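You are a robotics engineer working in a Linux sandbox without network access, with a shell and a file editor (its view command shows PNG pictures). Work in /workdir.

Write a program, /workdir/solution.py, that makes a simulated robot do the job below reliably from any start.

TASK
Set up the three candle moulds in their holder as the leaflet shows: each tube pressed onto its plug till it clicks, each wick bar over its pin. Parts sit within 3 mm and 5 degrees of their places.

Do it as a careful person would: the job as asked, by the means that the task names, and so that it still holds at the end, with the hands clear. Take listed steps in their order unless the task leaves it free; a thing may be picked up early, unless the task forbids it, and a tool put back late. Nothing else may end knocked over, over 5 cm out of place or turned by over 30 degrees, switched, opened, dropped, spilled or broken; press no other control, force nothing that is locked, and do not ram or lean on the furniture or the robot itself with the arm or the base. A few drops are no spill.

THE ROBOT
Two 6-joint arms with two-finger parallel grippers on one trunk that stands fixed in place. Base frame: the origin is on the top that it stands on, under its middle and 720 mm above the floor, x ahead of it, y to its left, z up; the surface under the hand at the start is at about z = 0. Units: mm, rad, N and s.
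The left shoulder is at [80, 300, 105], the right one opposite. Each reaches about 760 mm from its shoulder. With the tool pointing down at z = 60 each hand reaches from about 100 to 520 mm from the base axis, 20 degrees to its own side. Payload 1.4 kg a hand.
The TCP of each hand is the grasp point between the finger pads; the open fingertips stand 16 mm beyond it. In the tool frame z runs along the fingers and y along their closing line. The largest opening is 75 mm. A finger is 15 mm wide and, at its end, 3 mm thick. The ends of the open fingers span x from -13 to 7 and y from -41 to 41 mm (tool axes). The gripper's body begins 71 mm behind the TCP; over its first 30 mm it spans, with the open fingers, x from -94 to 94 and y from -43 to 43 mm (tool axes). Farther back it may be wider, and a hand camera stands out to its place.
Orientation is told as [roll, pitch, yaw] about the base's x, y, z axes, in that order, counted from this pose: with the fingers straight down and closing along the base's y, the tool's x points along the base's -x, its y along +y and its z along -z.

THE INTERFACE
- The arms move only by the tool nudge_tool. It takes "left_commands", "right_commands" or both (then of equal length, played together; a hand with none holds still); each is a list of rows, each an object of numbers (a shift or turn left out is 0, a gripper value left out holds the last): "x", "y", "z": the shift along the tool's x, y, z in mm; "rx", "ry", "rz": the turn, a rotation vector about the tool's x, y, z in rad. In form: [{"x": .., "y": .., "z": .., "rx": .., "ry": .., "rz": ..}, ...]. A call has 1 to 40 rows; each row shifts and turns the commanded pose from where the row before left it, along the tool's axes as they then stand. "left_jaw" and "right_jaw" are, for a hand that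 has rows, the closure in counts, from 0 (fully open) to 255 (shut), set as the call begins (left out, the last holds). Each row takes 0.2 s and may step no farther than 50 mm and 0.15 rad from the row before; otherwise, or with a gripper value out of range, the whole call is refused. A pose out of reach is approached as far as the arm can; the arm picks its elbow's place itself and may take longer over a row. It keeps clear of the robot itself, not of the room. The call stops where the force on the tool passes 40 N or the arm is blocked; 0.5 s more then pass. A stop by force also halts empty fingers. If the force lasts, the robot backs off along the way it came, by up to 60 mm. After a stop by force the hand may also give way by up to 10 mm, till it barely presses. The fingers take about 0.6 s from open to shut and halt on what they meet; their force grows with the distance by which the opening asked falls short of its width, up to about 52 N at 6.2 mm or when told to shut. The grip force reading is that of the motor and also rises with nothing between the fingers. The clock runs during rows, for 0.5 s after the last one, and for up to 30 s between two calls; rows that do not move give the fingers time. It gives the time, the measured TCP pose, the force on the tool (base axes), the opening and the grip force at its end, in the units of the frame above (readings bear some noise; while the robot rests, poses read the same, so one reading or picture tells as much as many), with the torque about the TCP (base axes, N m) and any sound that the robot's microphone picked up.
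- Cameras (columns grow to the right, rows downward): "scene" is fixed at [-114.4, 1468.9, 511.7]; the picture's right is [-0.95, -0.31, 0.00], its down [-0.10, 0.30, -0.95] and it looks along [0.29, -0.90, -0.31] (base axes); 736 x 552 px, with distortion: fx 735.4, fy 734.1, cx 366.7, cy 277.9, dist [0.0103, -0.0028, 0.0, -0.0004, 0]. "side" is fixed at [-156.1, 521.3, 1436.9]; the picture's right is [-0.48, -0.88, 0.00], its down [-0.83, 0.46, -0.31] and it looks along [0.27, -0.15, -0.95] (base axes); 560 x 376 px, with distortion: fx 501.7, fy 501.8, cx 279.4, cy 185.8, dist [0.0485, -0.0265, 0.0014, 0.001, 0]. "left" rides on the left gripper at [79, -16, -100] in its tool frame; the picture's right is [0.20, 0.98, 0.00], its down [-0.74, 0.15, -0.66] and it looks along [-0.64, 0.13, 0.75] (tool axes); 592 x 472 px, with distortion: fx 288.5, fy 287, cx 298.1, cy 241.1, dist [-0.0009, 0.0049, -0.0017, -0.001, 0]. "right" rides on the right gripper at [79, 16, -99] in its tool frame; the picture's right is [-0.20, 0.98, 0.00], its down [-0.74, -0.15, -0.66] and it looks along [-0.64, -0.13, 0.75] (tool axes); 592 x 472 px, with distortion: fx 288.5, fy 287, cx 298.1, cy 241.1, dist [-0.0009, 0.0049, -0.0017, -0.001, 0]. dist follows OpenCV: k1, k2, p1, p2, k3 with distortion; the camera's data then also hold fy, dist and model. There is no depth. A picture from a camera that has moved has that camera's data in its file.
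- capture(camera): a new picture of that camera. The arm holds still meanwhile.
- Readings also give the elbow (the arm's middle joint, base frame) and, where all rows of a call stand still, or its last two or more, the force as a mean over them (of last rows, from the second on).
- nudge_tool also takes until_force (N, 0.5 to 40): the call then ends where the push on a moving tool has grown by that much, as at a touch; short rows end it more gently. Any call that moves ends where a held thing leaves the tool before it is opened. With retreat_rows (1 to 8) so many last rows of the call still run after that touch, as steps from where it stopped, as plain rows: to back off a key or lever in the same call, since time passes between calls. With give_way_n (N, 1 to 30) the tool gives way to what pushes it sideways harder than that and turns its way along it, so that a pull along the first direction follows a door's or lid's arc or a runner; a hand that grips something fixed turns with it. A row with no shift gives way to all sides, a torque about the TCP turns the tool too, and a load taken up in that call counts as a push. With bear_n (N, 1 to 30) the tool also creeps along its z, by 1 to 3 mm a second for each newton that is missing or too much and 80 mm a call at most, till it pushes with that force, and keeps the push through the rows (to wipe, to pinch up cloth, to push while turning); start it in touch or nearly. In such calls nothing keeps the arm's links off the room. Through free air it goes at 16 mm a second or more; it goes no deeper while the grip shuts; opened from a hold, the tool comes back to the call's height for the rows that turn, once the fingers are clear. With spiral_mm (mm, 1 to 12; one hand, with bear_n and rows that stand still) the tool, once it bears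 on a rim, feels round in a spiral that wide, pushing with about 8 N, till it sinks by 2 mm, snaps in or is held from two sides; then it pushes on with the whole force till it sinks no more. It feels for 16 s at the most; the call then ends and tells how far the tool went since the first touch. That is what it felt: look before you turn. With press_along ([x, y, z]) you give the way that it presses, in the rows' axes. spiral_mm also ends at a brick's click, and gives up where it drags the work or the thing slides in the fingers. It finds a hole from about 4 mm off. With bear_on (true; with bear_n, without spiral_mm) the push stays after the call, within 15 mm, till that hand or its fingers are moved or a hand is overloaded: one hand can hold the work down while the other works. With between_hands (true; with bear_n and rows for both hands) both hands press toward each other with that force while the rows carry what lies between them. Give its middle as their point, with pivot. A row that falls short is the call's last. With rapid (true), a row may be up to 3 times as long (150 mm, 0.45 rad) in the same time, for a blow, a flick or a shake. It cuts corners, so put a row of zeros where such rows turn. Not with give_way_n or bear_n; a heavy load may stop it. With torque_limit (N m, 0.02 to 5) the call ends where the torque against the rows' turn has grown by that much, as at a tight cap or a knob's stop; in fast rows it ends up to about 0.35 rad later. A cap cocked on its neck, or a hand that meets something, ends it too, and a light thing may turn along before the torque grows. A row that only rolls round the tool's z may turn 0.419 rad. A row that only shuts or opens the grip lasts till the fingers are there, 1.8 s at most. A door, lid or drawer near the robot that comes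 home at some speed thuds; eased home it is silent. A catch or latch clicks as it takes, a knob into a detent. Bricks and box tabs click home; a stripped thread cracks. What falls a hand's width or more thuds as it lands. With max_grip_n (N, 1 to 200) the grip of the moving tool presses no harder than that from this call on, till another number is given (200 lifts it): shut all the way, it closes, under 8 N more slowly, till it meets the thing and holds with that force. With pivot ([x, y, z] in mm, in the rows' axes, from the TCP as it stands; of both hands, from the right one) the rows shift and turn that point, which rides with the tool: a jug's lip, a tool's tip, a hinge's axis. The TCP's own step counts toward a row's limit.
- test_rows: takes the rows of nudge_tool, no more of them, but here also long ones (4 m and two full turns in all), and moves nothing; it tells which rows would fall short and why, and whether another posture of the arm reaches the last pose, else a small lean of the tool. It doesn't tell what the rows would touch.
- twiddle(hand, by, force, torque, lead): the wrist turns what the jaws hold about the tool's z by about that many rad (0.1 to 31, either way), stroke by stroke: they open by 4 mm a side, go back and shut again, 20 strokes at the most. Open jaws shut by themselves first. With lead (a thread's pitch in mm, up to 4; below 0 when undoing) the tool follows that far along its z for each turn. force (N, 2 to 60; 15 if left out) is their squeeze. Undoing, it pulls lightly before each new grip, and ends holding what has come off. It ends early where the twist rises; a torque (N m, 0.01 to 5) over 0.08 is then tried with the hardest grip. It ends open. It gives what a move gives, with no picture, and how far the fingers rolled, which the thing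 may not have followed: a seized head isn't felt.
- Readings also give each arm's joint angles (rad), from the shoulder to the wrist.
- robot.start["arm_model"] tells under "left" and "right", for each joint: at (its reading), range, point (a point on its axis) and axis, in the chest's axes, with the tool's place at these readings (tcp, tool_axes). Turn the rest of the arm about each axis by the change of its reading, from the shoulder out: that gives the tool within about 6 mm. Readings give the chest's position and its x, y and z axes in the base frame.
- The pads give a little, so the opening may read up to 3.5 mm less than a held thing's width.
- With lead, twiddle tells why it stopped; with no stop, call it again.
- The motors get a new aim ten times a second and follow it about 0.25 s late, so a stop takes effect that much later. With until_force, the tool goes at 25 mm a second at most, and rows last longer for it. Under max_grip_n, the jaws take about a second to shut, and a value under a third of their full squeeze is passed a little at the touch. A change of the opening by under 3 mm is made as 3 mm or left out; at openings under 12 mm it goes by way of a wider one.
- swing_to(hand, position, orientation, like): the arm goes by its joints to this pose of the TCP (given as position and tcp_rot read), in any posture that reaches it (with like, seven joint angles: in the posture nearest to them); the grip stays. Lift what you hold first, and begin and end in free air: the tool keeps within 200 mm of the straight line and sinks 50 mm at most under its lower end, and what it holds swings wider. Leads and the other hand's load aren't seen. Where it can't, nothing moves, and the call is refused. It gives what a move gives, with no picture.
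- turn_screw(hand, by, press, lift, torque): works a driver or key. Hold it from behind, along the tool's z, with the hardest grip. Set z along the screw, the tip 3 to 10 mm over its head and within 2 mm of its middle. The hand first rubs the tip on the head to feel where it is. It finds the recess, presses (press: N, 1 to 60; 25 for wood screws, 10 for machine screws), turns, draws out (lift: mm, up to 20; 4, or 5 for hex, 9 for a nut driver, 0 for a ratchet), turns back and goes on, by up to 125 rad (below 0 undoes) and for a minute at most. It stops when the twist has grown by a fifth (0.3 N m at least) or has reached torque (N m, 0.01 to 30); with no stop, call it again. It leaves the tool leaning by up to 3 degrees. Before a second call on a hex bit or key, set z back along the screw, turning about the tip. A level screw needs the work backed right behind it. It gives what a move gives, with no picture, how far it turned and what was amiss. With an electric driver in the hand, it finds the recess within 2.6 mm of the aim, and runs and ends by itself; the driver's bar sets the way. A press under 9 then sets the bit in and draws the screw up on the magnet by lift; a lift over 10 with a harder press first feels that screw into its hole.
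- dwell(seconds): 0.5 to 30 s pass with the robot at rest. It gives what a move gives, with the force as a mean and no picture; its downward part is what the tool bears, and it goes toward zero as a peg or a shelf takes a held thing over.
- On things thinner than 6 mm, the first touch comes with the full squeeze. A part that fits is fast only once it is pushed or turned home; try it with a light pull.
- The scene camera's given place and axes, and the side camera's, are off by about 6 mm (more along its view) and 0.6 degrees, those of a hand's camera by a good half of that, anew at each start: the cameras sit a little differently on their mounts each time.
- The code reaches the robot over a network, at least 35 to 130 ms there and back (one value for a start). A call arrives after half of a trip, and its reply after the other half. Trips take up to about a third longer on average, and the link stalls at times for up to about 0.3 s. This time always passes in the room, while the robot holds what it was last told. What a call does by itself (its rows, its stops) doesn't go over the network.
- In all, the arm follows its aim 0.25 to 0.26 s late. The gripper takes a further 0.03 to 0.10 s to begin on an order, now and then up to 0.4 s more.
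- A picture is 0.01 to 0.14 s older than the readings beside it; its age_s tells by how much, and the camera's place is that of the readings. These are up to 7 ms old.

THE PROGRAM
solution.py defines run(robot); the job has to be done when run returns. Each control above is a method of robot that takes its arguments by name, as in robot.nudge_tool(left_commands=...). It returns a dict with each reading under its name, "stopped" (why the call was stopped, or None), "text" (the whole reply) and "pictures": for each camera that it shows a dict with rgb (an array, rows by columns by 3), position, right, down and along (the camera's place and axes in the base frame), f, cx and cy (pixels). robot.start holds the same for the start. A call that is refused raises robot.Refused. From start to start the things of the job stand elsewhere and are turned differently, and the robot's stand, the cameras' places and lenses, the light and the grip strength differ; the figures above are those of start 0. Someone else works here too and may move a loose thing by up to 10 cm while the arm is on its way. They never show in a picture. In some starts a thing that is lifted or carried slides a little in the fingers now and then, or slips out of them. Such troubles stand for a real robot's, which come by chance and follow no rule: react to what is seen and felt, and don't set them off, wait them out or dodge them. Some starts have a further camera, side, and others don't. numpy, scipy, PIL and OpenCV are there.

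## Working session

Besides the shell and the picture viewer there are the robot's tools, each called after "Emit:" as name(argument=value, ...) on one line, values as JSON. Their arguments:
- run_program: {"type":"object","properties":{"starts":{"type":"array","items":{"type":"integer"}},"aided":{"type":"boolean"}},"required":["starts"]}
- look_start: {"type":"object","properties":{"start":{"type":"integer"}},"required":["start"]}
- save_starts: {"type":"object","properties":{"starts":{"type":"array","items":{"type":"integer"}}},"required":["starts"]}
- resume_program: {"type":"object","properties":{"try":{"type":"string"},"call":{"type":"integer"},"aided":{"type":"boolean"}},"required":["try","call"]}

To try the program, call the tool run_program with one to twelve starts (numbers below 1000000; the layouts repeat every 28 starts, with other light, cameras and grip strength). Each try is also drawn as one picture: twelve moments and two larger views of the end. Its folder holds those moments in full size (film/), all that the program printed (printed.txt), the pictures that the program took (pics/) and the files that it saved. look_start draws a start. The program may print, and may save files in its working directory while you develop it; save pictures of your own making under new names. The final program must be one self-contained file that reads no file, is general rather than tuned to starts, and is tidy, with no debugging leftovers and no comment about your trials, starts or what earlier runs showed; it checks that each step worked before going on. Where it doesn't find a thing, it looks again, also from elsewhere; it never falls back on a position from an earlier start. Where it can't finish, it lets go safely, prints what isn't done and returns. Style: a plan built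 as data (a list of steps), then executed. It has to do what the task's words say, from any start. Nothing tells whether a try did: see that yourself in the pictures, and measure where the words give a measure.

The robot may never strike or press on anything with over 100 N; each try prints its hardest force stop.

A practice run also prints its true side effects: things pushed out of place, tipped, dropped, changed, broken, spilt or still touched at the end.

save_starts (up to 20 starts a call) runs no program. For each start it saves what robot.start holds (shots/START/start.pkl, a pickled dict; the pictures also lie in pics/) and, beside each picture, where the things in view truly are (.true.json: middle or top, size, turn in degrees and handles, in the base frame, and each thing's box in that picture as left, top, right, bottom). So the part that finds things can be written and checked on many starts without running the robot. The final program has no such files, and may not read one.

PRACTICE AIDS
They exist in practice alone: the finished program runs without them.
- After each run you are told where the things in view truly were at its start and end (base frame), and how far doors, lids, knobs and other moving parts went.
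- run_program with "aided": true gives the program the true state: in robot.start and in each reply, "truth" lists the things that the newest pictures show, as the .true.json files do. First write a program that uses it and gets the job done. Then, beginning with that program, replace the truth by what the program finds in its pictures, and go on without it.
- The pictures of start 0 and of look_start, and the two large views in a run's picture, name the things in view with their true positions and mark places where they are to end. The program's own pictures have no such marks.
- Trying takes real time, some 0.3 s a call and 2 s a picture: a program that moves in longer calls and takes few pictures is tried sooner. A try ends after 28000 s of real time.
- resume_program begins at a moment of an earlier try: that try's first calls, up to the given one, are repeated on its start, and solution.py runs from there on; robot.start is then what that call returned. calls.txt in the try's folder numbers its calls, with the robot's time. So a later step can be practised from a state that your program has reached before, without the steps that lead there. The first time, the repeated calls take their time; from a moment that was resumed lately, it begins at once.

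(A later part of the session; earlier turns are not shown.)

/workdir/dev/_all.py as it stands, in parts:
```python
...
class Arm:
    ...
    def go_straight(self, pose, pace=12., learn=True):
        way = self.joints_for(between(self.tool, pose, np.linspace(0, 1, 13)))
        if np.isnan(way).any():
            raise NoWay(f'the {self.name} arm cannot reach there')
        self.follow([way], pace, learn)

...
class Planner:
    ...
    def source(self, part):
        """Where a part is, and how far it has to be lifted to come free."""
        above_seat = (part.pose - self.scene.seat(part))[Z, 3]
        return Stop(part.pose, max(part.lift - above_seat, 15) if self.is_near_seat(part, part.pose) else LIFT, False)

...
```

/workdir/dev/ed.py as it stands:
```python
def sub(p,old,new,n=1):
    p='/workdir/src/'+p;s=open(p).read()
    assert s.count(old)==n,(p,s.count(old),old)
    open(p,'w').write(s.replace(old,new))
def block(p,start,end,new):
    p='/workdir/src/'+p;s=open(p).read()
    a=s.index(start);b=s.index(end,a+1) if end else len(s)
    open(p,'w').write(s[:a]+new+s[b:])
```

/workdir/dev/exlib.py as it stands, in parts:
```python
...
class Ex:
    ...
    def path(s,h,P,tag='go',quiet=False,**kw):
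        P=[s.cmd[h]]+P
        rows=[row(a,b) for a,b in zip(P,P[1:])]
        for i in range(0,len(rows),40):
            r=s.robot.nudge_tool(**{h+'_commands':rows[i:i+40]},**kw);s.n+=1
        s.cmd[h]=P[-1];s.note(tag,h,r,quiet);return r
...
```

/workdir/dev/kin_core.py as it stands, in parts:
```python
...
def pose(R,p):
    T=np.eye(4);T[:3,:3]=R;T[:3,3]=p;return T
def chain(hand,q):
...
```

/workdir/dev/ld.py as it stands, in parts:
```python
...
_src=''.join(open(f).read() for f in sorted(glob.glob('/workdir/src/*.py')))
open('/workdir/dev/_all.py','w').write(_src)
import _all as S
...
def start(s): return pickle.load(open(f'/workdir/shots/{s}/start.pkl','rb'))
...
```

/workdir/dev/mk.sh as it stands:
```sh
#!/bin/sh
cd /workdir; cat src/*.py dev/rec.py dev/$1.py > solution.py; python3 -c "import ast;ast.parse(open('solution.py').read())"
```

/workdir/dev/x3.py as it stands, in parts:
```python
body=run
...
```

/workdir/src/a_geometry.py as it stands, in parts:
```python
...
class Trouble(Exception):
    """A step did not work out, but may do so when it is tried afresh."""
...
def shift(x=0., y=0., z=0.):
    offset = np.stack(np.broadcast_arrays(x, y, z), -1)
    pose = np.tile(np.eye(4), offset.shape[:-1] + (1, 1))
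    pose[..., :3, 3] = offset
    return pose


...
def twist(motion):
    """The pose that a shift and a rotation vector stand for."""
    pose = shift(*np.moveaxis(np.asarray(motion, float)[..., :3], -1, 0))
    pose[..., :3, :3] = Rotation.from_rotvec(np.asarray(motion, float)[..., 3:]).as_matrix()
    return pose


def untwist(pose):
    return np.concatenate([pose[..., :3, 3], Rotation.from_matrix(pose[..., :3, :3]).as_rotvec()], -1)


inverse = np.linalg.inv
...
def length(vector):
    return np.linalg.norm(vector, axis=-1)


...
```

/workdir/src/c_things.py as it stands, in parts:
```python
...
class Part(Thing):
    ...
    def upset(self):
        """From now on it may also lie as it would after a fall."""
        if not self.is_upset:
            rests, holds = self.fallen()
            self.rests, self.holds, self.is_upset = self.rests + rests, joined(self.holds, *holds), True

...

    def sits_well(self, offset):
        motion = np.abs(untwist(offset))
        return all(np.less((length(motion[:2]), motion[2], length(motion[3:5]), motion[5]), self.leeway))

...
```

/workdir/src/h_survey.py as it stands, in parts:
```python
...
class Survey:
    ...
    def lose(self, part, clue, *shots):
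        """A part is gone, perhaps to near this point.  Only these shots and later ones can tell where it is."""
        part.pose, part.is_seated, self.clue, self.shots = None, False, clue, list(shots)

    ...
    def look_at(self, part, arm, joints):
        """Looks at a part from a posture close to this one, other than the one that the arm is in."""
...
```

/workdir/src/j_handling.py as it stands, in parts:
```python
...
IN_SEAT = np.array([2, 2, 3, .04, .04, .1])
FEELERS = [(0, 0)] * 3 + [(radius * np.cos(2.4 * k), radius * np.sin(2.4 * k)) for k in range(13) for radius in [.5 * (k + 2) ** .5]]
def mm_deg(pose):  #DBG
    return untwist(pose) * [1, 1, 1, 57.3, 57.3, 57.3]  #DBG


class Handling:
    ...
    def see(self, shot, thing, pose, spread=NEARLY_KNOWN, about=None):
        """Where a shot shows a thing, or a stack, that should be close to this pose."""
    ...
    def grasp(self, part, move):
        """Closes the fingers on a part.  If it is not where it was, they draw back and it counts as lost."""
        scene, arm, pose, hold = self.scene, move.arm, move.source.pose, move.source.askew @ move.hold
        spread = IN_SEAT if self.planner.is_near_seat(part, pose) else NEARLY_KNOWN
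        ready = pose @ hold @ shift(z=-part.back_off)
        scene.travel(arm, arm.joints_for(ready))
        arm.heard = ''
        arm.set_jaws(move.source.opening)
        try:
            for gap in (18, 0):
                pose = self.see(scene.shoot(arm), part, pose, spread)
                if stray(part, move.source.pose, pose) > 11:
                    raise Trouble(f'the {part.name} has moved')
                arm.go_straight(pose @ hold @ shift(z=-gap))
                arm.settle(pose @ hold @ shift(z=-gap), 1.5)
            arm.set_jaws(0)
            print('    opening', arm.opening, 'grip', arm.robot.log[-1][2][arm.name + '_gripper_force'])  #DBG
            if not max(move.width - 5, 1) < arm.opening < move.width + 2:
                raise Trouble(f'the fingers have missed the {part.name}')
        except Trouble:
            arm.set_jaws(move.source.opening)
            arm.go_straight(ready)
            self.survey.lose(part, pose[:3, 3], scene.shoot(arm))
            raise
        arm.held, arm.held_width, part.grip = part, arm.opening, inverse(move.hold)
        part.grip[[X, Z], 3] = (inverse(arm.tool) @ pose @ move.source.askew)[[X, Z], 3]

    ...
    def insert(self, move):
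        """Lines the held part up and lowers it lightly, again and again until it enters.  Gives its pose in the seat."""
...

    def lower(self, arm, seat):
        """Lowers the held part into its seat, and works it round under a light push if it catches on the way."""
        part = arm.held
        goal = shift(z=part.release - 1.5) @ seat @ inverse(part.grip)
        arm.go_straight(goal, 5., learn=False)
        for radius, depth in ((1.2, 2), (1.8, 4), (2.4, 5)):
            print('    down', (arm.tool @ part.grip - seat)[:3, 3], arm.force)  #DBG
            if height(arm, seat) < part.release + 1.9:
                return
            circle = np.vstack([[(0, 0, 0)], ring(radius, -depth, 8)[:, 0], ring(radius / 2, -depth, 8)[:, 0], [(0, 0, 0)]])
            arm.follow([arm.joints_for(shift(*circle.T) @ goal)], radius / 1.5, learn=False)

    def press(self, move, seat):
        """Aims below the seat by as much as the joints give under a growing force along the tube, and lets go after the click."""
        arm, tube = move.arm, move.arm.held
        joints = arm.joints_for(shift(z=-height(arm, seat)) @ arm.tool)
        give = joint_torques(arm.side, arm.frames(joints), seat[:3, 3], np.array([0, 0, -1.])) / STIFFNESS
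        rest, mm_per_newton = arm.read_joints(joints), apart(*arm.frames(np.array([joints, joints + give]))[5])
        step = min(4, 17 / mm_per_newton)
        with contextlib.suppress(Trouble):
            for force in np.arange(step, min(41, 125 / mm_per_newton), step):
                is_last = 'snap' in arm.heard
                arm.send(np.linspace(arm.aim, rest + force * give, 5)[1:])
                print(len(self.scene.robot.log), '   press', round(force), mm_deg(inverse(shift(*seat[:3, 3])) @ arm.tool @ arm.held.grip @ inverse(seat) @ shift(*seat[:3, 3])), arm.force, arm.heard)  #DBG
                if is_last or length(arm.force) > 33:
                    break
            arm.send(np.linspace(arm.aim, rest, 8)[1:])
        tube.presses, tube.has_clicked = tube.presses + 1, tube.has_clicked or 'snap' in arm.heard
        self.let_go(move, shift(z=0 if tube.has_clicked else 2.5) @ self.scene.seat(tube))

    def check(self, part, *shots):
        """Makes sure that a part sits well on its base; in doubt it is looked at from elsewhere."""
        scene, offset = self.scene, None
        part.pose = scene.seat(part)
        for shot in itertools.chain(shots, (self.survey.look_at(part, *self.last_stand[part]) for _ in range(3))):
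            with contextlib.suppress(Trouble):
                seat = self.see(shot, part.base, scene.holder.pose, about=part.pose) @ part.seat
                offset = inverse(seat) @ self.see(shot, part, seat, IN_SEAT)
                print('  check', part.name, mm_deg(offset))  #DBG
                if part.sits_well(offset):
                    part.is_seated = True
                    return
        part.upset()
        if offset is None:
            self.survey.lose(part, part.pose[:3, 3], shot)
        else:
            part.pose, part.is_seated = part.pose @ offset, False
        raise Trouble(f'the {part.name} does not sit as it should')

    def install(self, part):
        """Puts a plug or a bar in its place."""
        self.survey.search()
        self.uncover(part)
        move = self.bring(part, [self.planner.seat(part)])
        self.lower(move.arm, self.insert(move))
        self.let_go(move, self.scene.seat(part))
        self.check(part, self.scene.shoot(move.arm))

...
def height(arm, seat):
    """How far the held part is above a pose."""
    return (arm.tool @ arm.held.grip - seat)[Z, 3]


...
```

```bash
cd /workdir; grep -A16 "^296 move slim tube" runs/017_start36/printed.txt | cut -c1-170; echo;  grep -A34 "^150 move stout tube" runs/017_start19/printed.txt | cut -c1-170;  grep -A44 "^301 move slim tube" runs/017_start3/printed.txt | cut -c1-170
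```

```text
296 move slim tube left w 36.0 hold [3.06 0.   7.57] -50 from [115.36 -83.67  18.  ] to [280. 160.  65.] False (29, 13)
    see slim tube 0.89 17.0 [-0.69 -0.67  1.54  0.03 -0.    0.1 ]
    see slim tube 0.77 14.4 [ 0.01 -1.21  0.31 -0.16 -0.   -0.02]
    opening 34.8 grip 58.0
    held slim tube 0.74 14.4 [-0.06 -0.13 -0.66 -0.05 -0.21 -0.06]
308 Trouble in the step "press the slim tube onto its plug": there is no free way for the left arm
    held slim tube 0.76 14.7 [-1.2   0.11 -1.   -0.08 -1.57 -0.09]
    held slim tube 0.73 13.8 [ 0.73 -0.08  1.46  0.08  1.56  0.11]
    inspect slim tube [('slim tube', 0.92)] [-74.    42.41]
320 move slim tube right w 36.0 hold [3.39 0.   7.12] -58 from [ 145.71 -158.7    18.  ] to [280. 160.  65.] False (31, 14)
    see slim tube 0.98 20.2 [ 1.62 -0.06  1.44 -0.11 -0.07 -0.13]
    see slim tube 0.98 22.1 [ 0.96  0.18 -0.16 -0.07 -0.05 -0.15]
    opening 35.2 grip 58.0
    held slim tube 0.9 19.5 [-0.52  0.11  0.31 -0.06 -0.09 -0.08]
    held slim tube 0.95 23.6 [ 0.03 -0.07  0.09  0.05  0.07  0.08]
    inspect slim tube [('slim tube', 0.99)] [-0.21 -0.41]
343 move slim tube right w 36.0 hold [-2.46  0.   38.15] 38 from [281.21 160.12  65.  ] to [382.13 -31.22  92.  ] True (16, 16)

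150 move stout tube right w 56.0 hold [-2.88  0.    7.78] 46 from [  -1.5  -129.28   28.  ] to [238.19  53.43  62.  ] True (25, 25)
150 Trouble in the step "press the stout tube onto its plug": there is no free way for the right arm
    inspect stout tube [('stout tube', 0.89), ('middle tube', 0.48), ('slim tube', 0.43)] [1.1  1.89]
152 move stout tube right w 56.0 hold [-2.88  0.    7.78] 46 from [  -0.4  -127.39   28.  ] to [238.19  53.43  62.  ] True (25, 25)
    see stout tube 0.92 14.7 [-1.37 -0.05  2.24 -0.08  0.32 -0.06]
    see stout tube 1.0 11.1 [ 0.73  0.71  0.11  0.09 -0.35 -0.33]
    opening 54.3 grip 50.2
    held stout tube 1.0 9.3 [ 0.15  0.06 -0.25 -0.14 -0.8   0.14]
161 Trouble in the step "press the stout tube onto its plug": there is no free way for the right arm
    held stout tube 1.0 9.4 [ 0.   -0.01  0.   -0.01  0.    0.01]
    held stout tube 0.87 7.3 [-0.   -0.05  0.   -0.11 -0.1   0.11]
    inspect stout tube [('stout tube', 1.0)] [ 0.89 -1.  ]
174 move stout tube right w 56.0 hold [-1.5   0.   18.71] 22 from [161.35 -98.83  35.  ] to [238.19  53.43  62.  ] True (13, 13)
    see stout tube 0.99 20.8 [-0.99  0.74  1.37 -0.1  -0.06 -0.  ]
    see stout tube 0.97 22.3 [-0.36  0.18  0.11  0.1   0.04 -0.  ]
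    opening 54.7 grip 50.3
    held stout tube 0.89 13.9 [-0.46 -0.    0.42  0.26  0.22 -0.1 ]
    held stout tube 0.94 15.3 [ 0.02 -0.02 -0.04  0.04 -0.02 -0.01]
    held stout tube 0.99 16.9 [-0.    0.   -0.   -0.01  0.03  0.01]
    see stout plug 0.82 17.8 [-0.5   0.48 -0.03  0.07  0.22  0.12]
    hover [ 0.03 -0.64 15.16]
194    tap [0 0] [-1.13  0.08  3.18] entry 10.0 [ 0.9 -0.3  0.6]
195    press 4 [-2.02 -0.79  0.66 -0.21  0.25  0.21] [0.1 0.3 6. ] 
196    press 8 [-1.98 -0.99 -0.14 -0.17  0.4   0.13] [-1.  -2.   7.5] 
197    press 12 [-3.02 -0.92 -0.84 -0.22  0.38  0.34] [ 1.3  1.9 14.2] 
198    press 16 [-3.32 -1.17 -1.71 -0.34  0.65  0.43] [ 0.4  0.  15.6] 
199    press 20 [-4.5  -1.64 -3.37 -0.44  0.72  0.46] [ 0.2  2.  20. ] snap
200    press 24 [-5.5  -3.57 -5.59 -1.02  1.07  0.51] [-1.  -0.5 21.4] snap
    see stout plug 0.81 17.3 [-0.86  0.74  0.83 -0.18 -0.02  0.07]
    see stout tube 1.0 21.1 [-0.87 -0.7   0.07 -0.01  0.07 -0.  ]
  check stout tube [-1.11  0.12  0.07  0.04  0.06  0.  ]
    inspect middle tube [('middle tube', 0.9), ('slim tube', 0.57)] [0.44 1.3 ]
206 move middle tube right w 46.0 hold [3.06 0.   2.57] -50 from [348.81 -24.15  23.  ] to [ 240. -160.   50.] False (25, 11)
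    see middle tube 0.99 22.6 [-1.46  2.39 -0.48 -0.21  0.15  0.38]
    see middle tube 0.93 23.0 [ 0.38 -0.09  0.32  0.01 -0.   -0.17]
301 move slim tube right w 36.0 hold [-3.24  0.   27.35] 54 from [ 117.51 -138.53   18.  ] to [481.26 -31.55  92.  ] True (38, 38)
    see slim tube 0.96 9.7 [ 0.18 -0.21  2.19  0.07  0.04  0.1 ]
    see slim tube 0.85 9.8 [-0.62  0.2   0.19 -0.05 -0.02  0.23]
    opening 34.8 grip 56.1
    held slim tube 1.0 9.7 [-0.15  0.05  0.59 -0.21 -0.17  0.28]
    held slim tube 0.96 8.7 [ 0.49 -0.   -0.2  -0.01 -0.36  0.01]
    held slim tube 1.0 9.9 [-0.43 -0.01  0.23  0.04  0.2  -0.05]
    see slim plug 0.79 3.3 [ 0.54  1.19 -0.68  0.18  0.2   0.  ]
    hover [-1.21 -2.44 11.92]
318    tap [0 0] [-0.31  0.88 10.46] entry 10.0 [-0.3 -0.8  4.3]
    held slim tube 0.99 9.6 [ 0.09  0.01 -0.06  0.02  0.   -0.03]
    see slim plug 0.76 2.9 [ 1.26 -2.33  0.45  0.01  0.07  0.  ]
    hover [-1.27 -1.   13.02]
324    tap [0 0] [-2.09  1.6   3.4 ] entry 10.0 [0.7 0.  1.4]
325    press 2 [-1.24  0.47  2.31  0.1   0.06  0.09] [1.7 1.5 4.6] 
326    press 4 [-1.34  0.47  1.52  0.1   0.06  0.09] [0.6 0.9 5.7] 
327    press 6 [-1.93  0.7   0.91 -0.08  0.04  0.13] [0.5 0.7 8.4] 
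328    press 8 [-2.24  0.34  0.4  -0.2   0.07  0.04] [ 2.   1.7 10.5] 
329    press 10 [-2.13 -0.6  -0.41 -0.25  0.11  0.04] [-0.3  0.  11.2] 
330    press 12 [-3.55 -1.28 -1.72 -0.46  0.54  0.04] [-2.6  0.2 10.7] 
   [call 330 stopped: clock: 699.6
left_position: [158.4, 469.0, 241.2]
left_tcp_rot: [0.004, -0.457, 1.045]
left_ft_force: [-0.6, -0.2, -0.6]
left_torque: [0.03, 0.03, 0.0]
left_opening: 68.9
left_gripper_force: 0.2
left_joint angles: [-1.04, -0.419, 0.0, 1.689, 1.414, 1.578, 0.005]
left_elbow: [16.1, 225.0, 345.8]
righ]
    see slim tube 0.98 18.5 [-0.51  1.87 -0.38 -1.16 -0.55 -0.  ]
    see slim tube 0.97 18.4 [ 0.39 -0.26 -0.22 -0.1   0.21 -0.  ]
    opening 35.1 grip 55.8
347    press 3 [-1.23  1.36  0.92 -1.88  1.   30.15] [5.9 3.5 7.5] 
348    press 6 [-2.04  1.57  0.22 -1.88  1.   30.26] [-2.7 -2.1  3.7] 
349    press 9 [-2.51  1.61 -0.34 -1.98  1.15 30.35] [-0.8 -1.4 10. ] 
350    press 12 [-2.75  0.64 -1.17 -2.02  1.26 30.35] [ 0.1  1.9 14.2] 
351    press 15 [-3.67 -0.15 -1.85 -2.1   1.54 30.35] [-0.7  0.4 15.5] 
352    press 18 [-3.96 -1.48 -3.74 -2.4   1.81 30.24] [ 0.9  1.3 20. ] snap
353    press 21 [-4.86 -2.17 -5.95 -2.34  2.42 30.07] [ 1.7  0.3 22.5] snap
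    see slim plug 0.81 8.0 [ 0.58  0.19 -0.7   0.17 -0.1   0.01]
    see slim tube 0.99 18.5 [ 0.44 -0.01  0.83 -0.17  0.24  0.  ]
  check slim tube [ 0.44 -0.    0.83 -0.17  0.24 -0.  ]
    inspect long bar [('long bar', 0.94), ('middle bar', 0.78), ('short bar', 0.73)] [-0.33 -0.41]
360 move long bar right w 14.0 hold [-3.42  0.   24.4 ] 20 from [ 214.66 -142.8     0.  ] to [306.26 -31.61  93.  ] True (17, 17)
```

```bash
cd /workdir; cat > /tmp/e.py <<'E'
import sys;sys.path.insert(0,'/workdir/dev')
from ed import *
sub('j_handling.py',"move.source.pose, pose) > 11:","move.source.pose, pose) > 20:")
sub('j_handling.py',"125 / mm_per_newton","105 / mm_per_newton")
block('j_handling.py',"    def lower(self","    def press(",'''    def lower(self, arm, seat):
        """Lowers the held part into its seat.  If it catches on the way, it is eased up and set down a little aside."""
        part = arm.held
        goal = shift(z=part.release - 1.5) @ seat @ inverse(part.grip)
        for offset in FEELERS[2:]:
            arm.go_straight(shift(*offset) @ goal, 4., learn=False)
            print('    down', (arm.tool @ part.grip - seat)[:3, 3], arm.force)  #DBG
            if height(arm, seat) < part.release + 1.9:
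                return
            arm.go_straight(shift(z=height(arm, seat) - part.release + 4) @ goal, 4., learn=False)

''')
block('j_handling.py',"    def check(self","    def install(",'''    def check(self, part, *shots):
        """Makes sure that a part sits well on its base; in doubt it is looked at from elsewhere too."""
        scene, offsets = self.scene, []
        part.pose = scene.seat(part)
        for shot in itertools.chain(shots, (self.survey.look_at(part, *self.last_stand[part]) for _ in range(3))):
            with contextlib.suppress(Trouble):
                seat = self.see(shot, part.base, scene.holder.pose, about=part.pose) @ part.seat
                offsets.append(untwist(inverse(seat) @ self.see(shot, part, seat, IN_SEAT)))
                print('  check', part.name, mm_deg(twist(offsets[-1])))  #DBG
                if part.sits_well(np.median(offsets, 0)):
                    part.is_seated = True
                    return
        part.upset()
        if offsets:
            part.pose, part.is_seated = part.pose @ twist(np.median(offsets, 0)), False
        else:
            self.survey.lose(part, part.pose[:3, 3], shot)
        raise Trouble(f'the {part.name} does not sit as it should')

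''')
sub('c_things.py',"""    def sits_well(self, offset):
        motion = np.abs(untwist(offset))
        return all(np.less((length(motion[:2]), motion[2], length(motion[3:5]), motion[5]), self.leeway))""","""    def sits_well(self, offset):
        return all(np.abs([length(offset[:2]), offset[2], length(offset[3:5]), offset[5]]) < self.leeway)""")
E
python3 /tmp/e.py
cat > dev/rec.py <<'E'
# ---- development only: records every call
import pickle as _pickle, traceback as _tb, time as _time, builtins as _b, io as _io
np.set_printoptions(precision=2, suppress=True, linewidth=180)
_text = _io.StringIO()
def print(*a, **k): _b.print(*a, **k, file=_text)
class Recorder:
    def __init__(s, robot): s.robot, s.start, s.Refused, s.log, s.truth = robot, robot.start, robot.Refused, [('start', {}, robot.start)], robot.start.get('truth')
    def __getattr__(s, name):
        def call(**kw):
            r = getattr(s.robot, name)(**kw); s.log.append((name, kw, r))
            if r.get('truth'): s.truth = r['truth']
            if r.get('stopped'): print('   [call %d stopped: %s]' % (len(s.log) - 1, r['stopped'][:100]))
            return r
        return call
def recorded(body):
    def run(robot):
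        rec = Recorder(robot); t = _time.process_time()
        try: body(rec)
        except Exception: _b.print(_tb.format_exc()[-900:])
        open('dbg.txt', 'w').write(_text.getvalue())
        for line in _text.getvalue().splitlines():
            if 'Trouble' in line: _b.print(line.split()[0], line.split('": ')[-1][:90])
            elif line.startswith(('Not done', 'The three')): _b.print(line[:70])
        _b.print('cpu', round(_time.process_time() - t))
        for e in rec.log:
            for p in e[2].get('pictures', {}).values(): p['rgb'] = cv2.imencode('.png', p['rgb'])[1]
        _pickle.dump(rec.log, open('log.pkl', 'wb'))
    return run
E
dev/mk.sh x3; df -h /workdir | tail -1; du -sh runs
```

```text
/dev/vda        252G  3.9G   78G   5% /
2.1G	runs
```

Emit:
run_program(starts=[18,1,11,12,13,14,15,16,17,20,21,22])

```text
start 18: the program ran to its end; ended at 1044 s after 543 calls; force stops 0; side effects: none; picture: runs/018_start18/film.png
truly, at the start (base frame, mm): slim mould plug middle [589.0, 21.0, 84.0], turned -69.0 degrees; short wick bar middle [293.0, 189.0, 9.0], turned 15.0 degrees; middle mould plug middle [780.0, 195.0, 69.0], turned -3.0 degrees; middle wick bar middle [527.0, 92.0, 9.0], turned -29.0 degrees; stout mould plug middle [746.0, -38.0, 54.0], turned -124.0 degrees; long wick bar middle [526.0, 222.0, 9.0], turned 169.0 degrees; slim mould tube middle [207.0, -205.0, 18.0], turned 91.0 degrees; middle mould tube middle [391.0, -96.0, 23.0], turned 2.0 degrees; stout mould tube middle [227.0, -56.0, 27.0], turned 15.0 degrees; leaflet middle [632.0, -250.0, 133.0], turned -180.0 degrees
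truly, at the end (base frame, mm): slim mould plug middle [319.0, 114.0, 29.0], turned 63.0 degrees; short wick bar middle [215.0, 300.0, 7.0], turned 73.0 degrees; middle mould plug middle [355.0, 137.0, 24.0], turned 32.0 degrees; middle wick bar middle [298.0, 284.0, 7.0], turned 173.0 degrees; stout mould plug middle [255.0, 21.0, 68.0], turned -66.0 degrees; long wick bar middle [254.0, 21.0, 100.0], turned 180.0 degrees; slim mould tube middle [322.0, 110.0, 30.0], turned 49.0 degrees; middle mould tube middle [358.0, 133.0, 24.0], turned -153.0 degrees; stout mould tube middle [255.0, 21.0, 62.0], turned -165.0 degrees; leaflet middle [632.0, -250.0, 133.0], turned -180.0 degrees
189 the middle plug does not sit as it should
224 the middle plug does not sit as it should
507 the short bar is not seen where it should be
541 the middle bar does not sit as it should
543 there is no way to take the middle bar to its place
543 there is no way to take the middle bar to its place
543 there is no way to take the middle bar to its place
543 there is no way to take the middle bar to its place
543 there is no way to take the middle bar to its place
Not done: check the middle mould; check the slim mould
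cpu 209

start 1: the program ran to its end; ended at 1089 s after 561 calls; force stops 0; side effects: none; picture: runs/018_start1/film.png
truly, at the start (base frame, mm): slim mould plug middle [408.0, 297.0, 84.0], turned 94.0 degrees; short wick bar middle [18.0, -122.0, 9.0], turned -105.0 degrees; middle mould plug middle [591.0, 427.0, 69.0], turned -46.0 degrees; middle wick bar middle [255.0, 300.0, 9.0], turned -121.0 degrees; stout mould plug middle [422.0, -31.0, 54.0], turned -170.0 degrees; long wick bar middle [565.0, 199.0, 9.0], turned -5.0 degrees; slim mould tube middle [341.0, -164.0, 18.0], turned 156.0 degrees; middle mould tube middle [173.0, -80.0, 23.0], turned 40.0 degrees; stout mould tube middle [232.0, 149.0, 27.0], turned -152.0 degrees; leaflet middle [742.0, 40.0, 133.0], turned -129.0 degrees
truly, at the end (base frame, mm): slim mould plug middle [431.0, 178.0, 98.0], turned 32.0 degrees; short wick bar middle [431.0, 178.0, 160.0], turned 45.0 degrees; middle mould plug middle [370.0, 116.0, 83.0], turned -147.0 degrees; middle wick bar middle [370.0, 116.0, 130.0], turned -135.0 degrees; stout mould plug middle [307.0, 52.0, 68.0], turned -142.0 degrees; long wick bar middle [306.0, 53.0, 100.0], turned -134.0 degrees; slim mould tube middle [431.0, 178.0, 92.0], turned -103.0 degrees; middle mould tube middle [370.0, 116.0, 77.0], turned 1.0 degrees; stout mould tube middle [307.0, 52.0, 62.0], turned 91.0 degrees
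161 the middle plug does not sit as it should
221 the slim plug does not sit as it should
372 the slim tube has slipped out of the fingers
The three moulds are set up.
cpu 148

start 11: the program ran to its end; ended at 856 s after 402 calls; force stops 0; side effects: none; picture: runs/018_start11/film.png
truly, at the start (base frame, mm): slim mould plug middle [558.0, 224.0, 84.0], turned -38.0 degrees; short wick bar middle [102.0, -109.0, 9.0], turned 75.0 degrees; middle mould plug middle [581.0, 484.0, 69.0], turned -102.0 degrees; middle wick bar middle [292.0, 164.0, 9.0], turned -67.0 degrees; stout mould plug middle [678.0, 335.0, 54.0], turned 130.0 degrees; long wick bar middle [445.0, 386.0, 9.0], turned 167.0 degrees; slim mould tube middle [268.0, -164.0, 18.0], turned 139.0 degrees; middle mould tube middle [86.0, 113.0, 23.0], turned -142.0 degrees; stout mould tube middle [384.0, -35.0, 27.0], turned 135.0 degrees; leaflet middle [745.0, 26.0, 133.0], turned -138.0 degrees
truly, at the end (base frame, mm): slim mould plug middle [432.0, 177.0, 98.0], turned -102.0 degrees; short wick bar middle [433.0, 177.0, 160.0], turned -133.0 degrees; middle mould plug middle [372.0, 117.0, 83.0], turned 162.0 degrees; middle wick bar middle [371.0, 118.0, 130.0], turned -135.0 degrees; stout mould plug middle [307.0, 52.0, 68.0], turned 25.0 degrees; long wick bar middle [307.0, 51.0, 100.0], turned 45.0 degrees; slim mould tube middle [432.0, 177.0, 92.0], turned -104.0 degrees; middle mould tube middle [372.0, 117.0, 77.0], turned -165.0 degrees; stout mould tube middle [307.0, 52.0, 62.0], turned -118.0 degrees
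The three moulds are set up.
cpu 101

start 12: the program ran to its end; ended at 845 s after 445 calls; force stops 0; side effects: none; picture: runs/018_start12/film.png
truly, at the start (base frame, mm): slim mould plug middle [694.0, 491.0, 84.0], turned 4.0 degrees; short wick bar middle [516.0, 128.0, 9.0], turned -160.0 degrees; middle mould plug middle [485.0, 480.0, 69.0], turned 4.0 degrees; middle wick bar middle [447.0, 317.0, 9.0], turned 163.0 degrees; stout mould plug middle [572.0, 238.0, 54.0], turned -89.0 degrees; long wick bar middle [442.0, 27.0, 9.0], turned 126.0 degrees; slim mould tube middle [382.0, -229.0, 18.0], turned 141.0 degrees; middle mould tube middle [276.0, -27.0, 23.0], turned 153.0 degrees; stout mould tube middle [128.0, 85.0, 27.0], turned -135.0 degrees; leaflet middle [621.0, -15.0, 133.0], turned -137.0 degrees
truly, at the end (base frame, mm): slim mould plug middle [430.0, 177.0, 98.0], turned -23.0 degrees; short wick bar middle [431.0, 177.0, 160.0], turned -135.0 degrees; middle mould plug middle [371.0, 116.0, 83.0], turned -71.0 degrees; middle wick bar middle [371.0, 115.0, 130.0], turned 45.0 degrees; stout mould plug middle [308.0, 52.0, 68.0], turned 167.0 degrees; long wick bar middle [308.0, 52.0, 100.0], turned 46.0 degrees; slim mould tube middle [430.0, 177.0, 92.0], turned -90.0 degrees; middle mould tube middle [371.0, 116.0, 77.0], turned -120.0 degrees; stout mould tube middle [308.0, 52.0, 62.0], turned 179.0 degrees
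386 the middle bar is not seen where it should be
The three moulds are set up.
cpu 104

start 13: the program ran to its end; ended at 1130 s after 593 calls; force stops 0; side effects: none; picture: runs/018_start13/film.png
truly, at the start (base frame, mm): slim mould plug middle [394.0, 313.0, 84.0], turned -40.0 degrees; short wick bar middle [133.0, -118.0, 9.0], turned 171.0 degrees; middle mould plug middle [529.0, 458.0, 69.0], turned -59.0 degrees; middle wick bar middle [566.0, 345.0, 9.0], turned -173.0 degrees; stout mould plug middle [393.0, 435.0, 54.0], turned -72.0 degrees; long wick bar middle [620.0, 279.0, 9.0], turned -134.0 degrees; slim mould tube middle [276.0, -152.0, 18.0], turned -147.0 degrees; middle mould tube middle [403.0, 29.0, 23.0], turned 29.0 degrees; stout mould tube middle [328.0, 256.0, 27.0], turned 75.0 degrees; leaflet middle [633.0, -25.0, 133.0], turned -145.0 degrees
truly, at the end (base frame, mm): slim mould plug middle [430.0, 177.0, 98.0], turned -106.0 degrees; short wick bar middle [431.0, 178.0, 160.0], turned -135.0 degrees; middle mould plug middle [370.0, 117.0, 83.0], turned -152.0 degrees; middle wick bar middle [370.0, 117.0, 130.0], turned -135.0 degrees; stout mould plug middle [306.0, 53.0, 68.0], turned -27.0 degrees; long wick bar middle [305.0, 53.0, 100.0], turned 45.0 degrees; slim mould tube middle [430.0, 177.0, 92.0], turned -15.0 degrees; middle mould tube middle [370.0, 117.0, 77.0], turned 46.0 degrees; stout mould tube middle [306.0, 53.0, 62.0], turned 14.0 degrees
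129 the slim plug does not sit as it should
160 the slim plug does not sit as it should
188 the slim plug does not sit as it should
220 the slim plug does not sit as it should
249 the slim plug does not sit as it should
563 the short bar is not seen where it should be
The three moulds are set up.
cpu 133

start 14: the program ran to its end; ended at 740 s after 373 calls; force stops 0; side effects: none; picture: runs/018_start14/film.png
truly, at the start (base frame, mm): slim mould plug middle [139.0, -77.0, 84.0], turned 128.0 degrees; short wick bar middle [119.0, -142.0, 9.0], turned -174.0 degrees; middle mould plug middle [240.0, 82.0, 69.0], turned -127.0 degrees; middle wick bar middle [314.0, -29.0, 9.0], turned -51.0 degrees; stout mould plug middle [417.0, -181.0, 54.0], turned 104.0 degrees; long wick bar middle [387.0, -269.0, 9.0], turned -25.0 degrees; slim mould tube middle [229.0, -583.0, 18.0], turned -77.0 degrees; middle mould tube middle [357.0, -604.0, 23.0], turned 85.0 degrees; stout mould tube middle [155.0, -447.0, 27.0], turned -120.0 degrees; leaflet middle [591.0, -28.0, 133.0], turned -89.0 degrees
truly, at the end (base frame, mm): slim mould plug middle [280.0, -170.0, 98.0], turned 109.0 degrees; short wick bar middle [279.0, -170.0, 160.0], turned -90.0 degrees; middle mould plug middle [279.0, -255.0, 83.0], turned -66.0 degrees; middle wick bar middle [279.0, -255.0, 130.0], turned -90.0 degrees; stout mould plug middle [280.0, -346.0, 68.0], turned -161.0 degrees; long wick bar middle [280.0, -346.0, 100.0], turned 90.0 degrees; slim mould tube middle [280.0, -170.0, 92.0], turned 75.0 degrees; middle mould tube middle [279.0, -255.0, 77.0], turned 140.0 degrees; stout mould tube middle [280.0, -346.0, 62.0], turned 60.0 degrees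; flower block middle [225.0, 835.0, 9.0], turned -90.0 degrees
The three moulds are set up.
cpu 106

start 15: the program ran to its end; ended at 884 s after 440 calls; force stops 0; side effects: none; picture: runs/018_start15/film.png
truly, at the start (base frame, mm): slim mould plug middle [258.0, 153.0, 84.0], turned -86.0 degrees; short wick bar middle [380.0, -108.0, 9.0], turned 140.0 degrees; middle mould plug middle [707.0, 483.0, 69.0], turned -69.0 degrees; middle wick bar middle [268.0, 343.0, 9.0], turned -10.0 degrees; stout mould plug middle [570.0, 276.0, 54.0], turned 58.0 degrees; long wick bar middle [392.0, -20.0, 9.0], turned -92.0 degrees; slim mould tube middle [136.0, 16.0, 18.0], turned -123.0 degrees; middle mould tube middle [64.0, -113.0, 23.0], turned -23.0 degrees; stout mould tube middle [267.0, -180.0, 27.0], turned 114.0 degrees; leaflet middle [746.0, 50.0, 133.0], turned -128.0 degrees
truly, at the end (base frame, mm): slim mould plug middle [432.0, 177.0, 98.0], turned -159.0 degrees; short wick bar middle [432.0, 178.0, 160.0], turned -135.0 degrees; middle mould plug middle [370.0, 117.0, 83.0], turned -166.0 degrees; middle wick bar middle [371.0, 118.0, 130.0], turned -134.0 degrees; stout mould plug middle [307.0, 52.0, 68.0], turned -57.0 degrees; long wick bar middle [306.0, 52.0, 100.0], turned -135.0 degrees; slim mould tube middle [432.0, 177.0, 92.0], turned -145.0 degrees; middle mould tube middle [370.0, 117.0, 77.0], turned -105.0 degrees; stout mould tube middle [307.0, 52.0, 62.0], turned -135.0 degrees
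408 the short bar does not sit as it should
The three moulds are set up.
cpu 106

start 16: the program ran to its end; ended at 861 s after 469 calls; force stops 0; side effects: none; picture: runs/018_start16/film.png
truly, at the start (base frame, mm): slim mould plug middle [452.0, 561.0, 84.0], turned 15.0 degrees; short wick bar middle [376.0, 55.0, 9.0], turned -65.0 degrees; middle mould plug middle [542.0, 305.0, 69.0], turned 44.0 degrees; middle wick bar middle [646.0, 315.0, 9.0], turned 70.0 degrees; stout mould plug middle [600.0, 419.0, 54.0], turned 74.0 degrees; long wick bar middle [338.0, 475.0, 9.0], turned 105.0 degrees; slim mould tube middle [141.0, 161.0, 18.0], turned 70.0 degrees; middle mould tube middle [173.0, -78.0, 23.0], turned -82.0 degrees; stout mould tube middle [316.0, 275.0, 27.0], turned -68.0 degrees; leaflet middle [639.0, 49.0, 133.0], turned -131.0 degrees
truly, at the end (base frame, mm): slim mould plug middle [430.0, 247.0, 98.0], turned 62.0 degrees; short wick bar middle [430.0, 247.0, 160.0], turned -135.0 degrees; middle mould plug middle [370.0, 188.0, 83.0], turned 73.0 degrees; middle wick bar middle [370.0, 188.0, 130.0], turned 45.0 degrees; stout mould plug middle [307.0, 124.0, 68.0], turned 116.0 degrees; long wick bar middle [307.0, 124.0, 100.0], turned 45.0 degrees; slim mould tube middle [430.0, 247.0, 92.0], turned 165.0 degrees; middle mould tube middle [370.0, 188.0, 77.0], turned 136.0 degrees; stout mould tube middle [307.0, 124.0, 62.0], turned -165.0 degrees; leaflet middle [-164.0, -756.0, 133.0], turned -135.0 degrees
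110 the stout plug does not sit as it should
192 the middle plug does not sit as it should
The three moulds are set up.
cpu 114

start 17: the program ran to its end; ended at 744 s after 402 calls; force stops 0; side effects: none; picture: runs/018_start17/film.png
truly, at the start (base frame, mm): slim mould plug middle [391.0, -230.0, 84.0], turned 75.0 degrees; short wick bar middle [204.0, -136.0, 9.0], turned -105.0 degrees; middle mould plug middle [160.0, -6.0, 69.0], turned 134.0 degrees; middle wick bar middle [127.0, -175.0, 9.0], turned -83.0 degrees; stout mould plug middle [294.0, 101.0, 54.0], turned 9.0 degrees; long wick bar middle [432.0, -353.0, 9.0], turned 18.0 degrees; slim mould tube middle [314.0, -662.0, 18.0], turned -81.0 degrees; middle mould tube middle [312.0, -430.0, 23.0], turned -93.0 degrees; stout mould tube middle [193.0, -438.0, 27.0], turned -178.0 degrees; leaflet middle [555.0, -40.0, 133.0], turned -85.0 degrees
truly, at the end (base frame, mm): slim mould plug middle [279.0, -170.0, 98.0], turned 56.0 degrees; short wick bar middle [204.0, -136.0, 9.0], turned -105.0 degrees; middle mould plug middle [279.0, -255.0, 83.0], turned 63.0 degrees; middle wick bar middle [127.0, -175.0, 9.0], turned -83.0 degrees; stout mould plug middle [279.0, -345.0, 68.0], turned 27.0 degrees; long wick bar middle [432.0, -353.0, 9.0], turned 18.0 degrees; slim mould tube middle [314.0, -662.0, 18.0], turned -81.0 degrees; middle mould tube middle [279.0, -255.0, 78.0], turned -167.0 degrees; stout mould tube middle [279.0, -345.0, 62.0], turned 166.0 degrees; flower block middle [225.0, 835.0, 9.0], turned -90.0 degrees
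118 the stout plug does not sit as it should
170 the stout plug does not sit as it should
226 the stout plug does not sit as it should
393 row 1 steps farther than a row can; nothing moved
393 row 1 steps farther than a row can; nothing moved
393 row 1 steps farther than a row can; nothing moved
393 row 1 steps farther than a row can; nothing moved
393 row 1 steps farther than a row can; nothing moved
393 row 1 steps farther than a row can; nothing moved
393 row 1 steps farther than a row can; nothing moved
393 row 1 steps farther than a row can; nothing moved
394 the right arm was stopped: out of reach
Not done: press the middle tube onto its plug; press the slim tube ont
cpu 105

start 20: the program ran to its end; ended at 839 s after 383 calls; force stops 0; side effects: none; picture: runs/018_start20/film.png
truly, at the start (base frame, mm): slim mould plug middle [577.0, 179.0, 84.0], turned 92.0 degrees; short wick bar middle [255.0, 196.0, 9.0], turned 78.0 degrees; middle mould plug middle [636.0, 390.0, 69.0], turned 145.0 degrees; middle wick bar middle [303.0, 366.0, 9.0], turned 41.0 degrees; stout mould plug middle [589.0, 315.0, 54.0], turned -122.0 degrees; long wick bar middle [412.0, 23.0, 9.0], turned -84.0 degrees; slim mould tube middle [333.0, -65.0, 18.0], turned -137.0 degrees; middle mould tube middle [187.0, -7.0, 23.0], turned 105.0 degrees; stout mould tube middle [337.0, -208.0, 27.0], turned -150.0 degrees; leaflet middle [670.0, 37.0, 133.0], turned -136.0 degrees
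truly, at the end (base frame, mm): slim mould plug middle [430.0, 177.0, 98.0], turned 146.0 degrees; short wick bar middle [430.0, 177.0, 160.0], turned -135.0 degrees; middle mould plug middle [371.0, 116.0, 83.0], turned 24.0 degrees; middle wick bar middle [370.0, 116.0, 130.0], turned 45.0 degrees; stout mould plug middle [307.0, 53.0, 68.0], turned 123.0 degrees; long wick bar middle [306.0, 53.0, 100.0], turned -135.0 degrees; slim mould tube middle [430.0, 177.0, 92.0], turned -120.0 degrees; middle mould tube middle [371.0, 116.0, 77.0], turned -1.0 degrees; stout mould tube middle [307.0, 53.0, 62.0], turned 75.0 degrees
The three moulds are set up.
cpu 102

start 21: the program ran to its end; ended at 834 s after 445 calls; force stops 0; side effects: none; picture: runs/018_start21/film.png
truly, at the start (base frame, mm): slim mould plug middle [267.0, 374.0, 84.0], turned -91.0 degrees; short wick bar middle [343.0, -45.0, 9.0], turned 91.0 degrees; middle mould plug middle [465.0, 285.0, 69.0], turned -46.0 degrees; middle wick bar middle [231.0, 195.0, 9.0], turned 121.0 degrees; stout mould plug middle [622.0, 377.0, 54.0], turned 138.0 degrees; long wick bar middle [457.0, 126.0, 9.0], turned -95.0 degrees; slim mould tube middle [247.0, -179.0, 18.0], turned -78.0 degrees; middle mould tube middle [299.0, -115.0, 23.0], turned -44.0 degrees; stout mould tube middle [110.0, -37.0, 27.0], turned 155.0 degrees; leaflet middle [606.0, -13.0, 133.0], turned -139.0 degrees
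truly, at the end (base frame, mm): slim mould plug middle [360.0, 177.0, 98.0], turned -152.0 degrees; short wick bar middle [360.0, 178.0, 160.0], turned 45.0 degrees; middle mould plug middle [300.0, 118.0, 83.0], turned -147.0 degrees; middle wick bar middle [299.0, 118.0, 130.0], turned 45.0 degrees; stout mould plug middle [236.0, 54.0, 68.0], turned 19.0 degrees; long wick bar middle [236.0, 54.0, 100.0], turned -135.0 degrees; slim mould tube middle [360.0, 177.0, 92.0], turned -87.0 degrees; middle mould tube middle [300.0, 118.0, 77.0], turned 90.0 degrees; stout mould tube middle [236.0, 54.0, 62.0], turned -89.0 degrees
142 the middle plug does not sit as it should
The three moulds are set up.
cpu 100

start 22: the program ran to its end; ended at 872 s after 445 calls; force stops 0; side effects: none; picture: runs/018_start22/film.png
truly, at the start (base frame, mm): slim mould plug middle [623.0, 441.0, 84.0], turned -58.0 degrees; short wick bar middle [419.0, 278.0, 9.0], turned -157.0 degrees; middle mould plug middle [557.0, 127.0, 69.0], turned -40.0 degrees; middle wick bar middle [137.0, 133.0, 9.0], turned -81.0 degrees; stout mould plug middle [544.0, 286.0, 54.0], turned -127.0 degrees; long wick bar middle [160.0, -5.0, 9.0], turned 10.0 degrees; slim mould tube middle [334.0, -77.0, 18.0], turned 23.0 degrees; middle mould tube middle [318.0, -204.0, 23.0], turned -116.0 degrees; stout mould tube middle [276.0, 309.0, 27.0], turned -46.0 degrees; leaflet middle [653.0, -32.0, 133.0], turned -123.0 degrees
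truly, at the end (base frame, mm): slim mould plug middle [431.0, 178.0, 98.0], turned -137.0 degrees; short wick bar middle [431.0, 179.0, 160.0], turned -135.0 degrees; middle mould plug middle [370.0, 117.0, 83.0], turned -128.0 degrees; middle wick bar middle [370.0, 117.0, 130.0], turned -135.0 degrees; stout mould plug middle [308.0, 53.0, 68.0], turned 123.0 degrees; long wick bar middle [308.0, 53.0, 100.0], turned 45.0 degrees; slim mould tube middle [431.0, 178.0, 92.0], turned 9.0 degrees; middle mould tube middle [370.0, 117.0, 77.0], turned 37.0 degrees; stout mould tube middle [308.0, 53.0, 62.0], turned 103.0 degrees
333 the long bar is not seen where it should be
393 the middle bar does not sit as it should
The three moulds are set up.
cpu 109
```

```bash
cd /workdir; grep -B22 -A3 "^393 Trouble" runs/018_start17/dbg.txt | head -40 | cut -c1-170; echo; grep -A60 "move slim plug" runs/018_start13/dbg.txt | head -64 | cut -c1-150
```

```text
    inspect middle tube [('middle tube', 0.96), ('slim tube', 0.51)] [-0.33 -0.38]
346 move middle tube right w 46.0 hold [2.68 0.   2.97] -42 from [ 311.98 -432.38   23.  ] to [  80. -660.   50.] False (30, 16)
    see middle tube 0.87 17.0 [ 1.47  2.07 -0.07  0.    0.1   0.37]
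    see middle tube 0.86 18.1 [ 0.14 -0.26  0.25  0.   -0.04 -0.06]
    opening 44.8 grip 51.7
    held middle tube 0.84 18.6 [0.06 0.07 0.24 0.02 0.22 0.03]
    held middle tube 0.89 20.0 [ 1.28  0.11  1.64 -0.13 -1.6  -0.1 ]
    inspect middle tube [('middle tube', 1.0)] [ 0.1  -0.37]
368 move middle tube right w 46.0 hold [-2.    0.   23.46] 30 from [  81.35 -660.83   50.  ] to [ 281.18 -255.75   77.  ] True (14, 14)
    see middle tube 0.96 18.6 [ 1.08  0.08 -0.15  0.2   0.32 -0.  ]
    see middle tube 0.94 19.0 [-1.89 -0.59  0.04 -0.01 -0.13 -0.  ]
    opening 44.8 grip 51.5
    held middle tube 0.95 11.4 [ 0.46  0.09 -0.38 -0.17 -0.33  0.09]
    held middle tube 0.94 11.3 [-0.24 -0.09  0.43 -0.1   0.24  0.06]
    held middle tube 0.9 10.5 [-0.17 -0.04  0.27 -0.    0.23  0.  ]
    see middle plug 0.88 26.0 [-0.76  1.09  0.49 -0.06  0.04  0.06]
    hover [-0.32 -0.95 14.45]
387    tap [0 0] [-1.4   0.    3.58] entry 10.0 [-0.1 -1.1  1.7]
388    press 4 [-1.66 -1.56  0.69 -0.23  0.47  0.21] [1.7 1.6 4.6] 
389    press 8 [-2.35 -1.26  0.09 -0.23  0.47  0.5 ] [-0.7 -0.8  6.9] 
390    press 12 [-3.08 -1.57 -1.28 -0.43  0.82  0.33] [ 0.  -1.3 10.6] 
391    press 16 [-4.04 -1.32 -2.54 -0.5   1.23  0.42] [ 0.8 -1.1 14.7] 
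393 Trouble in the step "press the middle tube onto its plug": row 1 steps farther than a row can; nothing moved
393 Trouble in the step "press the middle tube onto its plug": row 1 steps farther than a row can; nothing moved
393 Trouble in the step "press the middle tube onto its plug": row 1 steps farther than a row can; nothing moved
393 Trouble in the step "press the middle tube onto its plug": row 1 steps farther than a row can; nothing moved
393 Trouble in the step "press the middle tube onto its plug": row 1 steps farther than a row can; nothing moved
393 Trouble in the step "press the middle tube onto its plug": row 1 steps farther than a row can; nothing moved
393 Trouble in the step "press the middle tube onto its plug": row 1 steps farther than a row can; nothing moved
393 Trouble in the step "press the middle tube onto its plug": row 1 steps farther than a row can; nothing moved
394 Trouble in the step "move the hands clear": the right arm was stopped: out of reach
Not done: press the middle tube onto its plug; press the slim tube onto its plug; lay the long bar over its pin; lay the middle bar over its pin; lay the short bar over i

101 move slim plug left w 3.0 hold [  0.   0. 112.] 20 from [395.02 313.44   0.  ] to [432.63 176.61  14.  ] True (14, 14)
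    see slim plug 0.91 18.4 [ 0.35 -0.7  -0.   -0.05  0.07 -0.  ]
    see slim plug 0.9 19.6 [-0.3  -0.24 -0.18 -0.07  0.08 -0.  ]
    opening 2.3 grip 50.8
    held slim plug 0.86 15.0 [ 0.19  0.09 -0.21 -0.05 -0.09  0.02]
    held slim plug 0.91 16.6 [ 0.27 -0.08  0.04  0.06 -0.02 -0.02]
    held slim plug 0.91 16.5 [-0.35  0.03  0.09 -0.07  0.26  0.02]
    see holder 1.0 23.3 [-0.34  0.08  0.43 -0.01  0.19  0.01]
    hover [ 3.07 -1.81 13.96]
118    tap [0 0] [0.08 1.75 2.04] entry 8.0 [ 4.4 -3.4  2. ]
    down [-0.56  0.54  1.34] [ 1.1 -0.3  4.6]
    see holder 0.94 21.8 [-0.09  0.55 -0.04 -0.12  0.17  0.09]
    see slim plug 0.91 15.9 [-0.67  1.16  2.34  0.57  0.06  0.  ]
  check slim plug [ 0.34  1.3   2.34  0.45 -0.37  0.  ]
    see holder 0.97 30.9 [-0.17  0.06 -0.39 -0.15  0.26  0.1 ]
    see slim plug 0.87 14.1 [-0.74  1.17  2.37  0.6   0.26  0.  ]
  check slim plug [ 0.3   1.36  2.37  0.6  -0.24  0.  ]
    see holder 0.94 25.3 [-1.07 -1.44  0.59  0.16  0.07 -0.1 ]
    see slim plug 0.84 13.3 [-0.39  0.99  1.64  0.94  0.11  0.  ]
  check slim plug [ 0.43  0.98  1.63  0.74 -0.59  0.  ]
    see holder 0.94 24.0 [ 0.19  1.08 -0.51 -0.14  0.29  0.15]
    see slim plug 0.97 17.0 [-1.01  1.24  2.87  0.53  0.22  0.  ]
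  check slim plug [ 0.15  1.59  2.87  0.53 -0.22  0.  ]
129 Trouble in the step "put the slim plug into its pocket": the slim plug does not sit as it should
129 move slim plug left w 3.0 hold [  0.   0. 112.] 20 from [431.91 177.78  16.35] to [432.63 176.61  14.  ] True (14, 14)
    see slim plug 0.88 15.1 [-0.7  -0.79  0.3   0.04  0.68  0.  ]
    see slim plug 0.87 15.8 [-0.55  0.35  0.47 -0.1  -0.02 -0.  ]
    opening 2.1 grip 50.9
    held slim plug 0.86 15.2 [ 0.91 -0.21  1.31 -0.29 -1.96  0.1 ]
    held slim plug 0.88 16.2 [ 0.2  -0.06 -0.01 -0.04 -0.12  0.01]
    held slim plug 0.89 16.4 [-0.12  0.   -0.06  0.01  0.08 -0.  ]
    see holder 0.98 16.0 [-0.81 -0.74  0.58  0.19  0.05 -0.06]
    hover [ 0.44 -0.96 12.22]
149    tap [0 0] [-0.24  1.05  1.12] entry 8.0 [-0.8  0.4  2.7]
    down [-0.51 -0.77  1.6 ] [ 7.4 -1.3  3.9]
    see holder 0.98 17.8 [-0.04  0.77 -0.14 -0.23  0.14  0.03]
    see slim plug 0.91 15.5 [-1.46  0.02  2.6   0.58  0.6   0.  ]
  check slim plug [-1.03  1.04  2.6   0.84  0.01  0.  ]
    see holder 0.96 29.6 [-0.35  0.13 -0.17  0.2   0.14 -0.01]
    see slim plug 0.94 16.4 [-1.27 -0.07  2.48  0.17  0.22 -0.  ]
  check slim plug [-0.94  0.86  2.48  0.27  0.04 -0.  ]
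    see holder 0.99 29.2 [-0.2   0.72 -0.58 -0.19  0.37  0.1 ]
    see slim plug 0.86 13.7 [-1.49 -0.    2.72  0.28  0.35  0.  ]
  check slim plug [-1.07  1.06  2.71  0.44  0.05  0.  ]
    see holder 0.99 25.9 [-0.3   0.45  0.17 -0.22  0.21  0.09]
    see slim plug 0.9 14.2 [-1.54 -0.02  2.53  0.41  0.66  0.  ]
  check slim plug [-1.11  1.07  2.52  0.75  0.18  0.  ]
160 Trouble in the step "put the slim plug into its pocket": the slim plug does not sit as it should
160 move slim plug left w 3.0 hold [  0.   0. 112.] 20 from [431.14 176.61  16.56] to [432.63 176.61  14.  ] True (14, 14)
    see slim plug 0.91 15.8 [-0.87 -0.46 -0.18  0.18  0.41 -0.  ]
    see slim plug 0.89 16.6 [-0.2   0.02 -0.17  0.45  0.24  0.  ]
    opening 2.2 grip 51.2
    held slim plug 0.92 16.5 [ 2.19  0.02  0.22 -0.23 -3.41  0.08]
    held slim plug 0.9 16.4 [ 0.29 -0.28 -0.23 -0.13 -0.18  0.03]
    held slim plug 0.92 17.0 [-0.31  0.02  0.16  0.02  0.19 -0.  ]
    see holder 0.96 13.2 [-0.92 -1.22  0.67  0.19  0.13 -0.04]
    hover [ 0.11 -0.46 12.93]
177    tap [0 0] [-0.23  0.08  2.92] entry 8.0 [ 3.9 -1.2  1.2]
    down [ 0.56 -0.42  1.41] [ 4.7 -0.8  2.1]
    see holder 0.97 17.3 [ 0.05  1.2  -0.07 -0.24  0.18  0.05]
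    see slim plug 0.87 14.4 [-0.67 -0.42  2.79  0.58  0.75  0.  ]
  check slim plug [-0.79  0.18  2.79  0.94  0.12  0.01]
    see holder 0.91 24.6 [-0.69 -0.17 -0.13  0.11  0.13 -0.03]
    see slim plug 0.92 16.7 [-0.32 -0.28  2.59  0.75  0.24 -0.  ]
```

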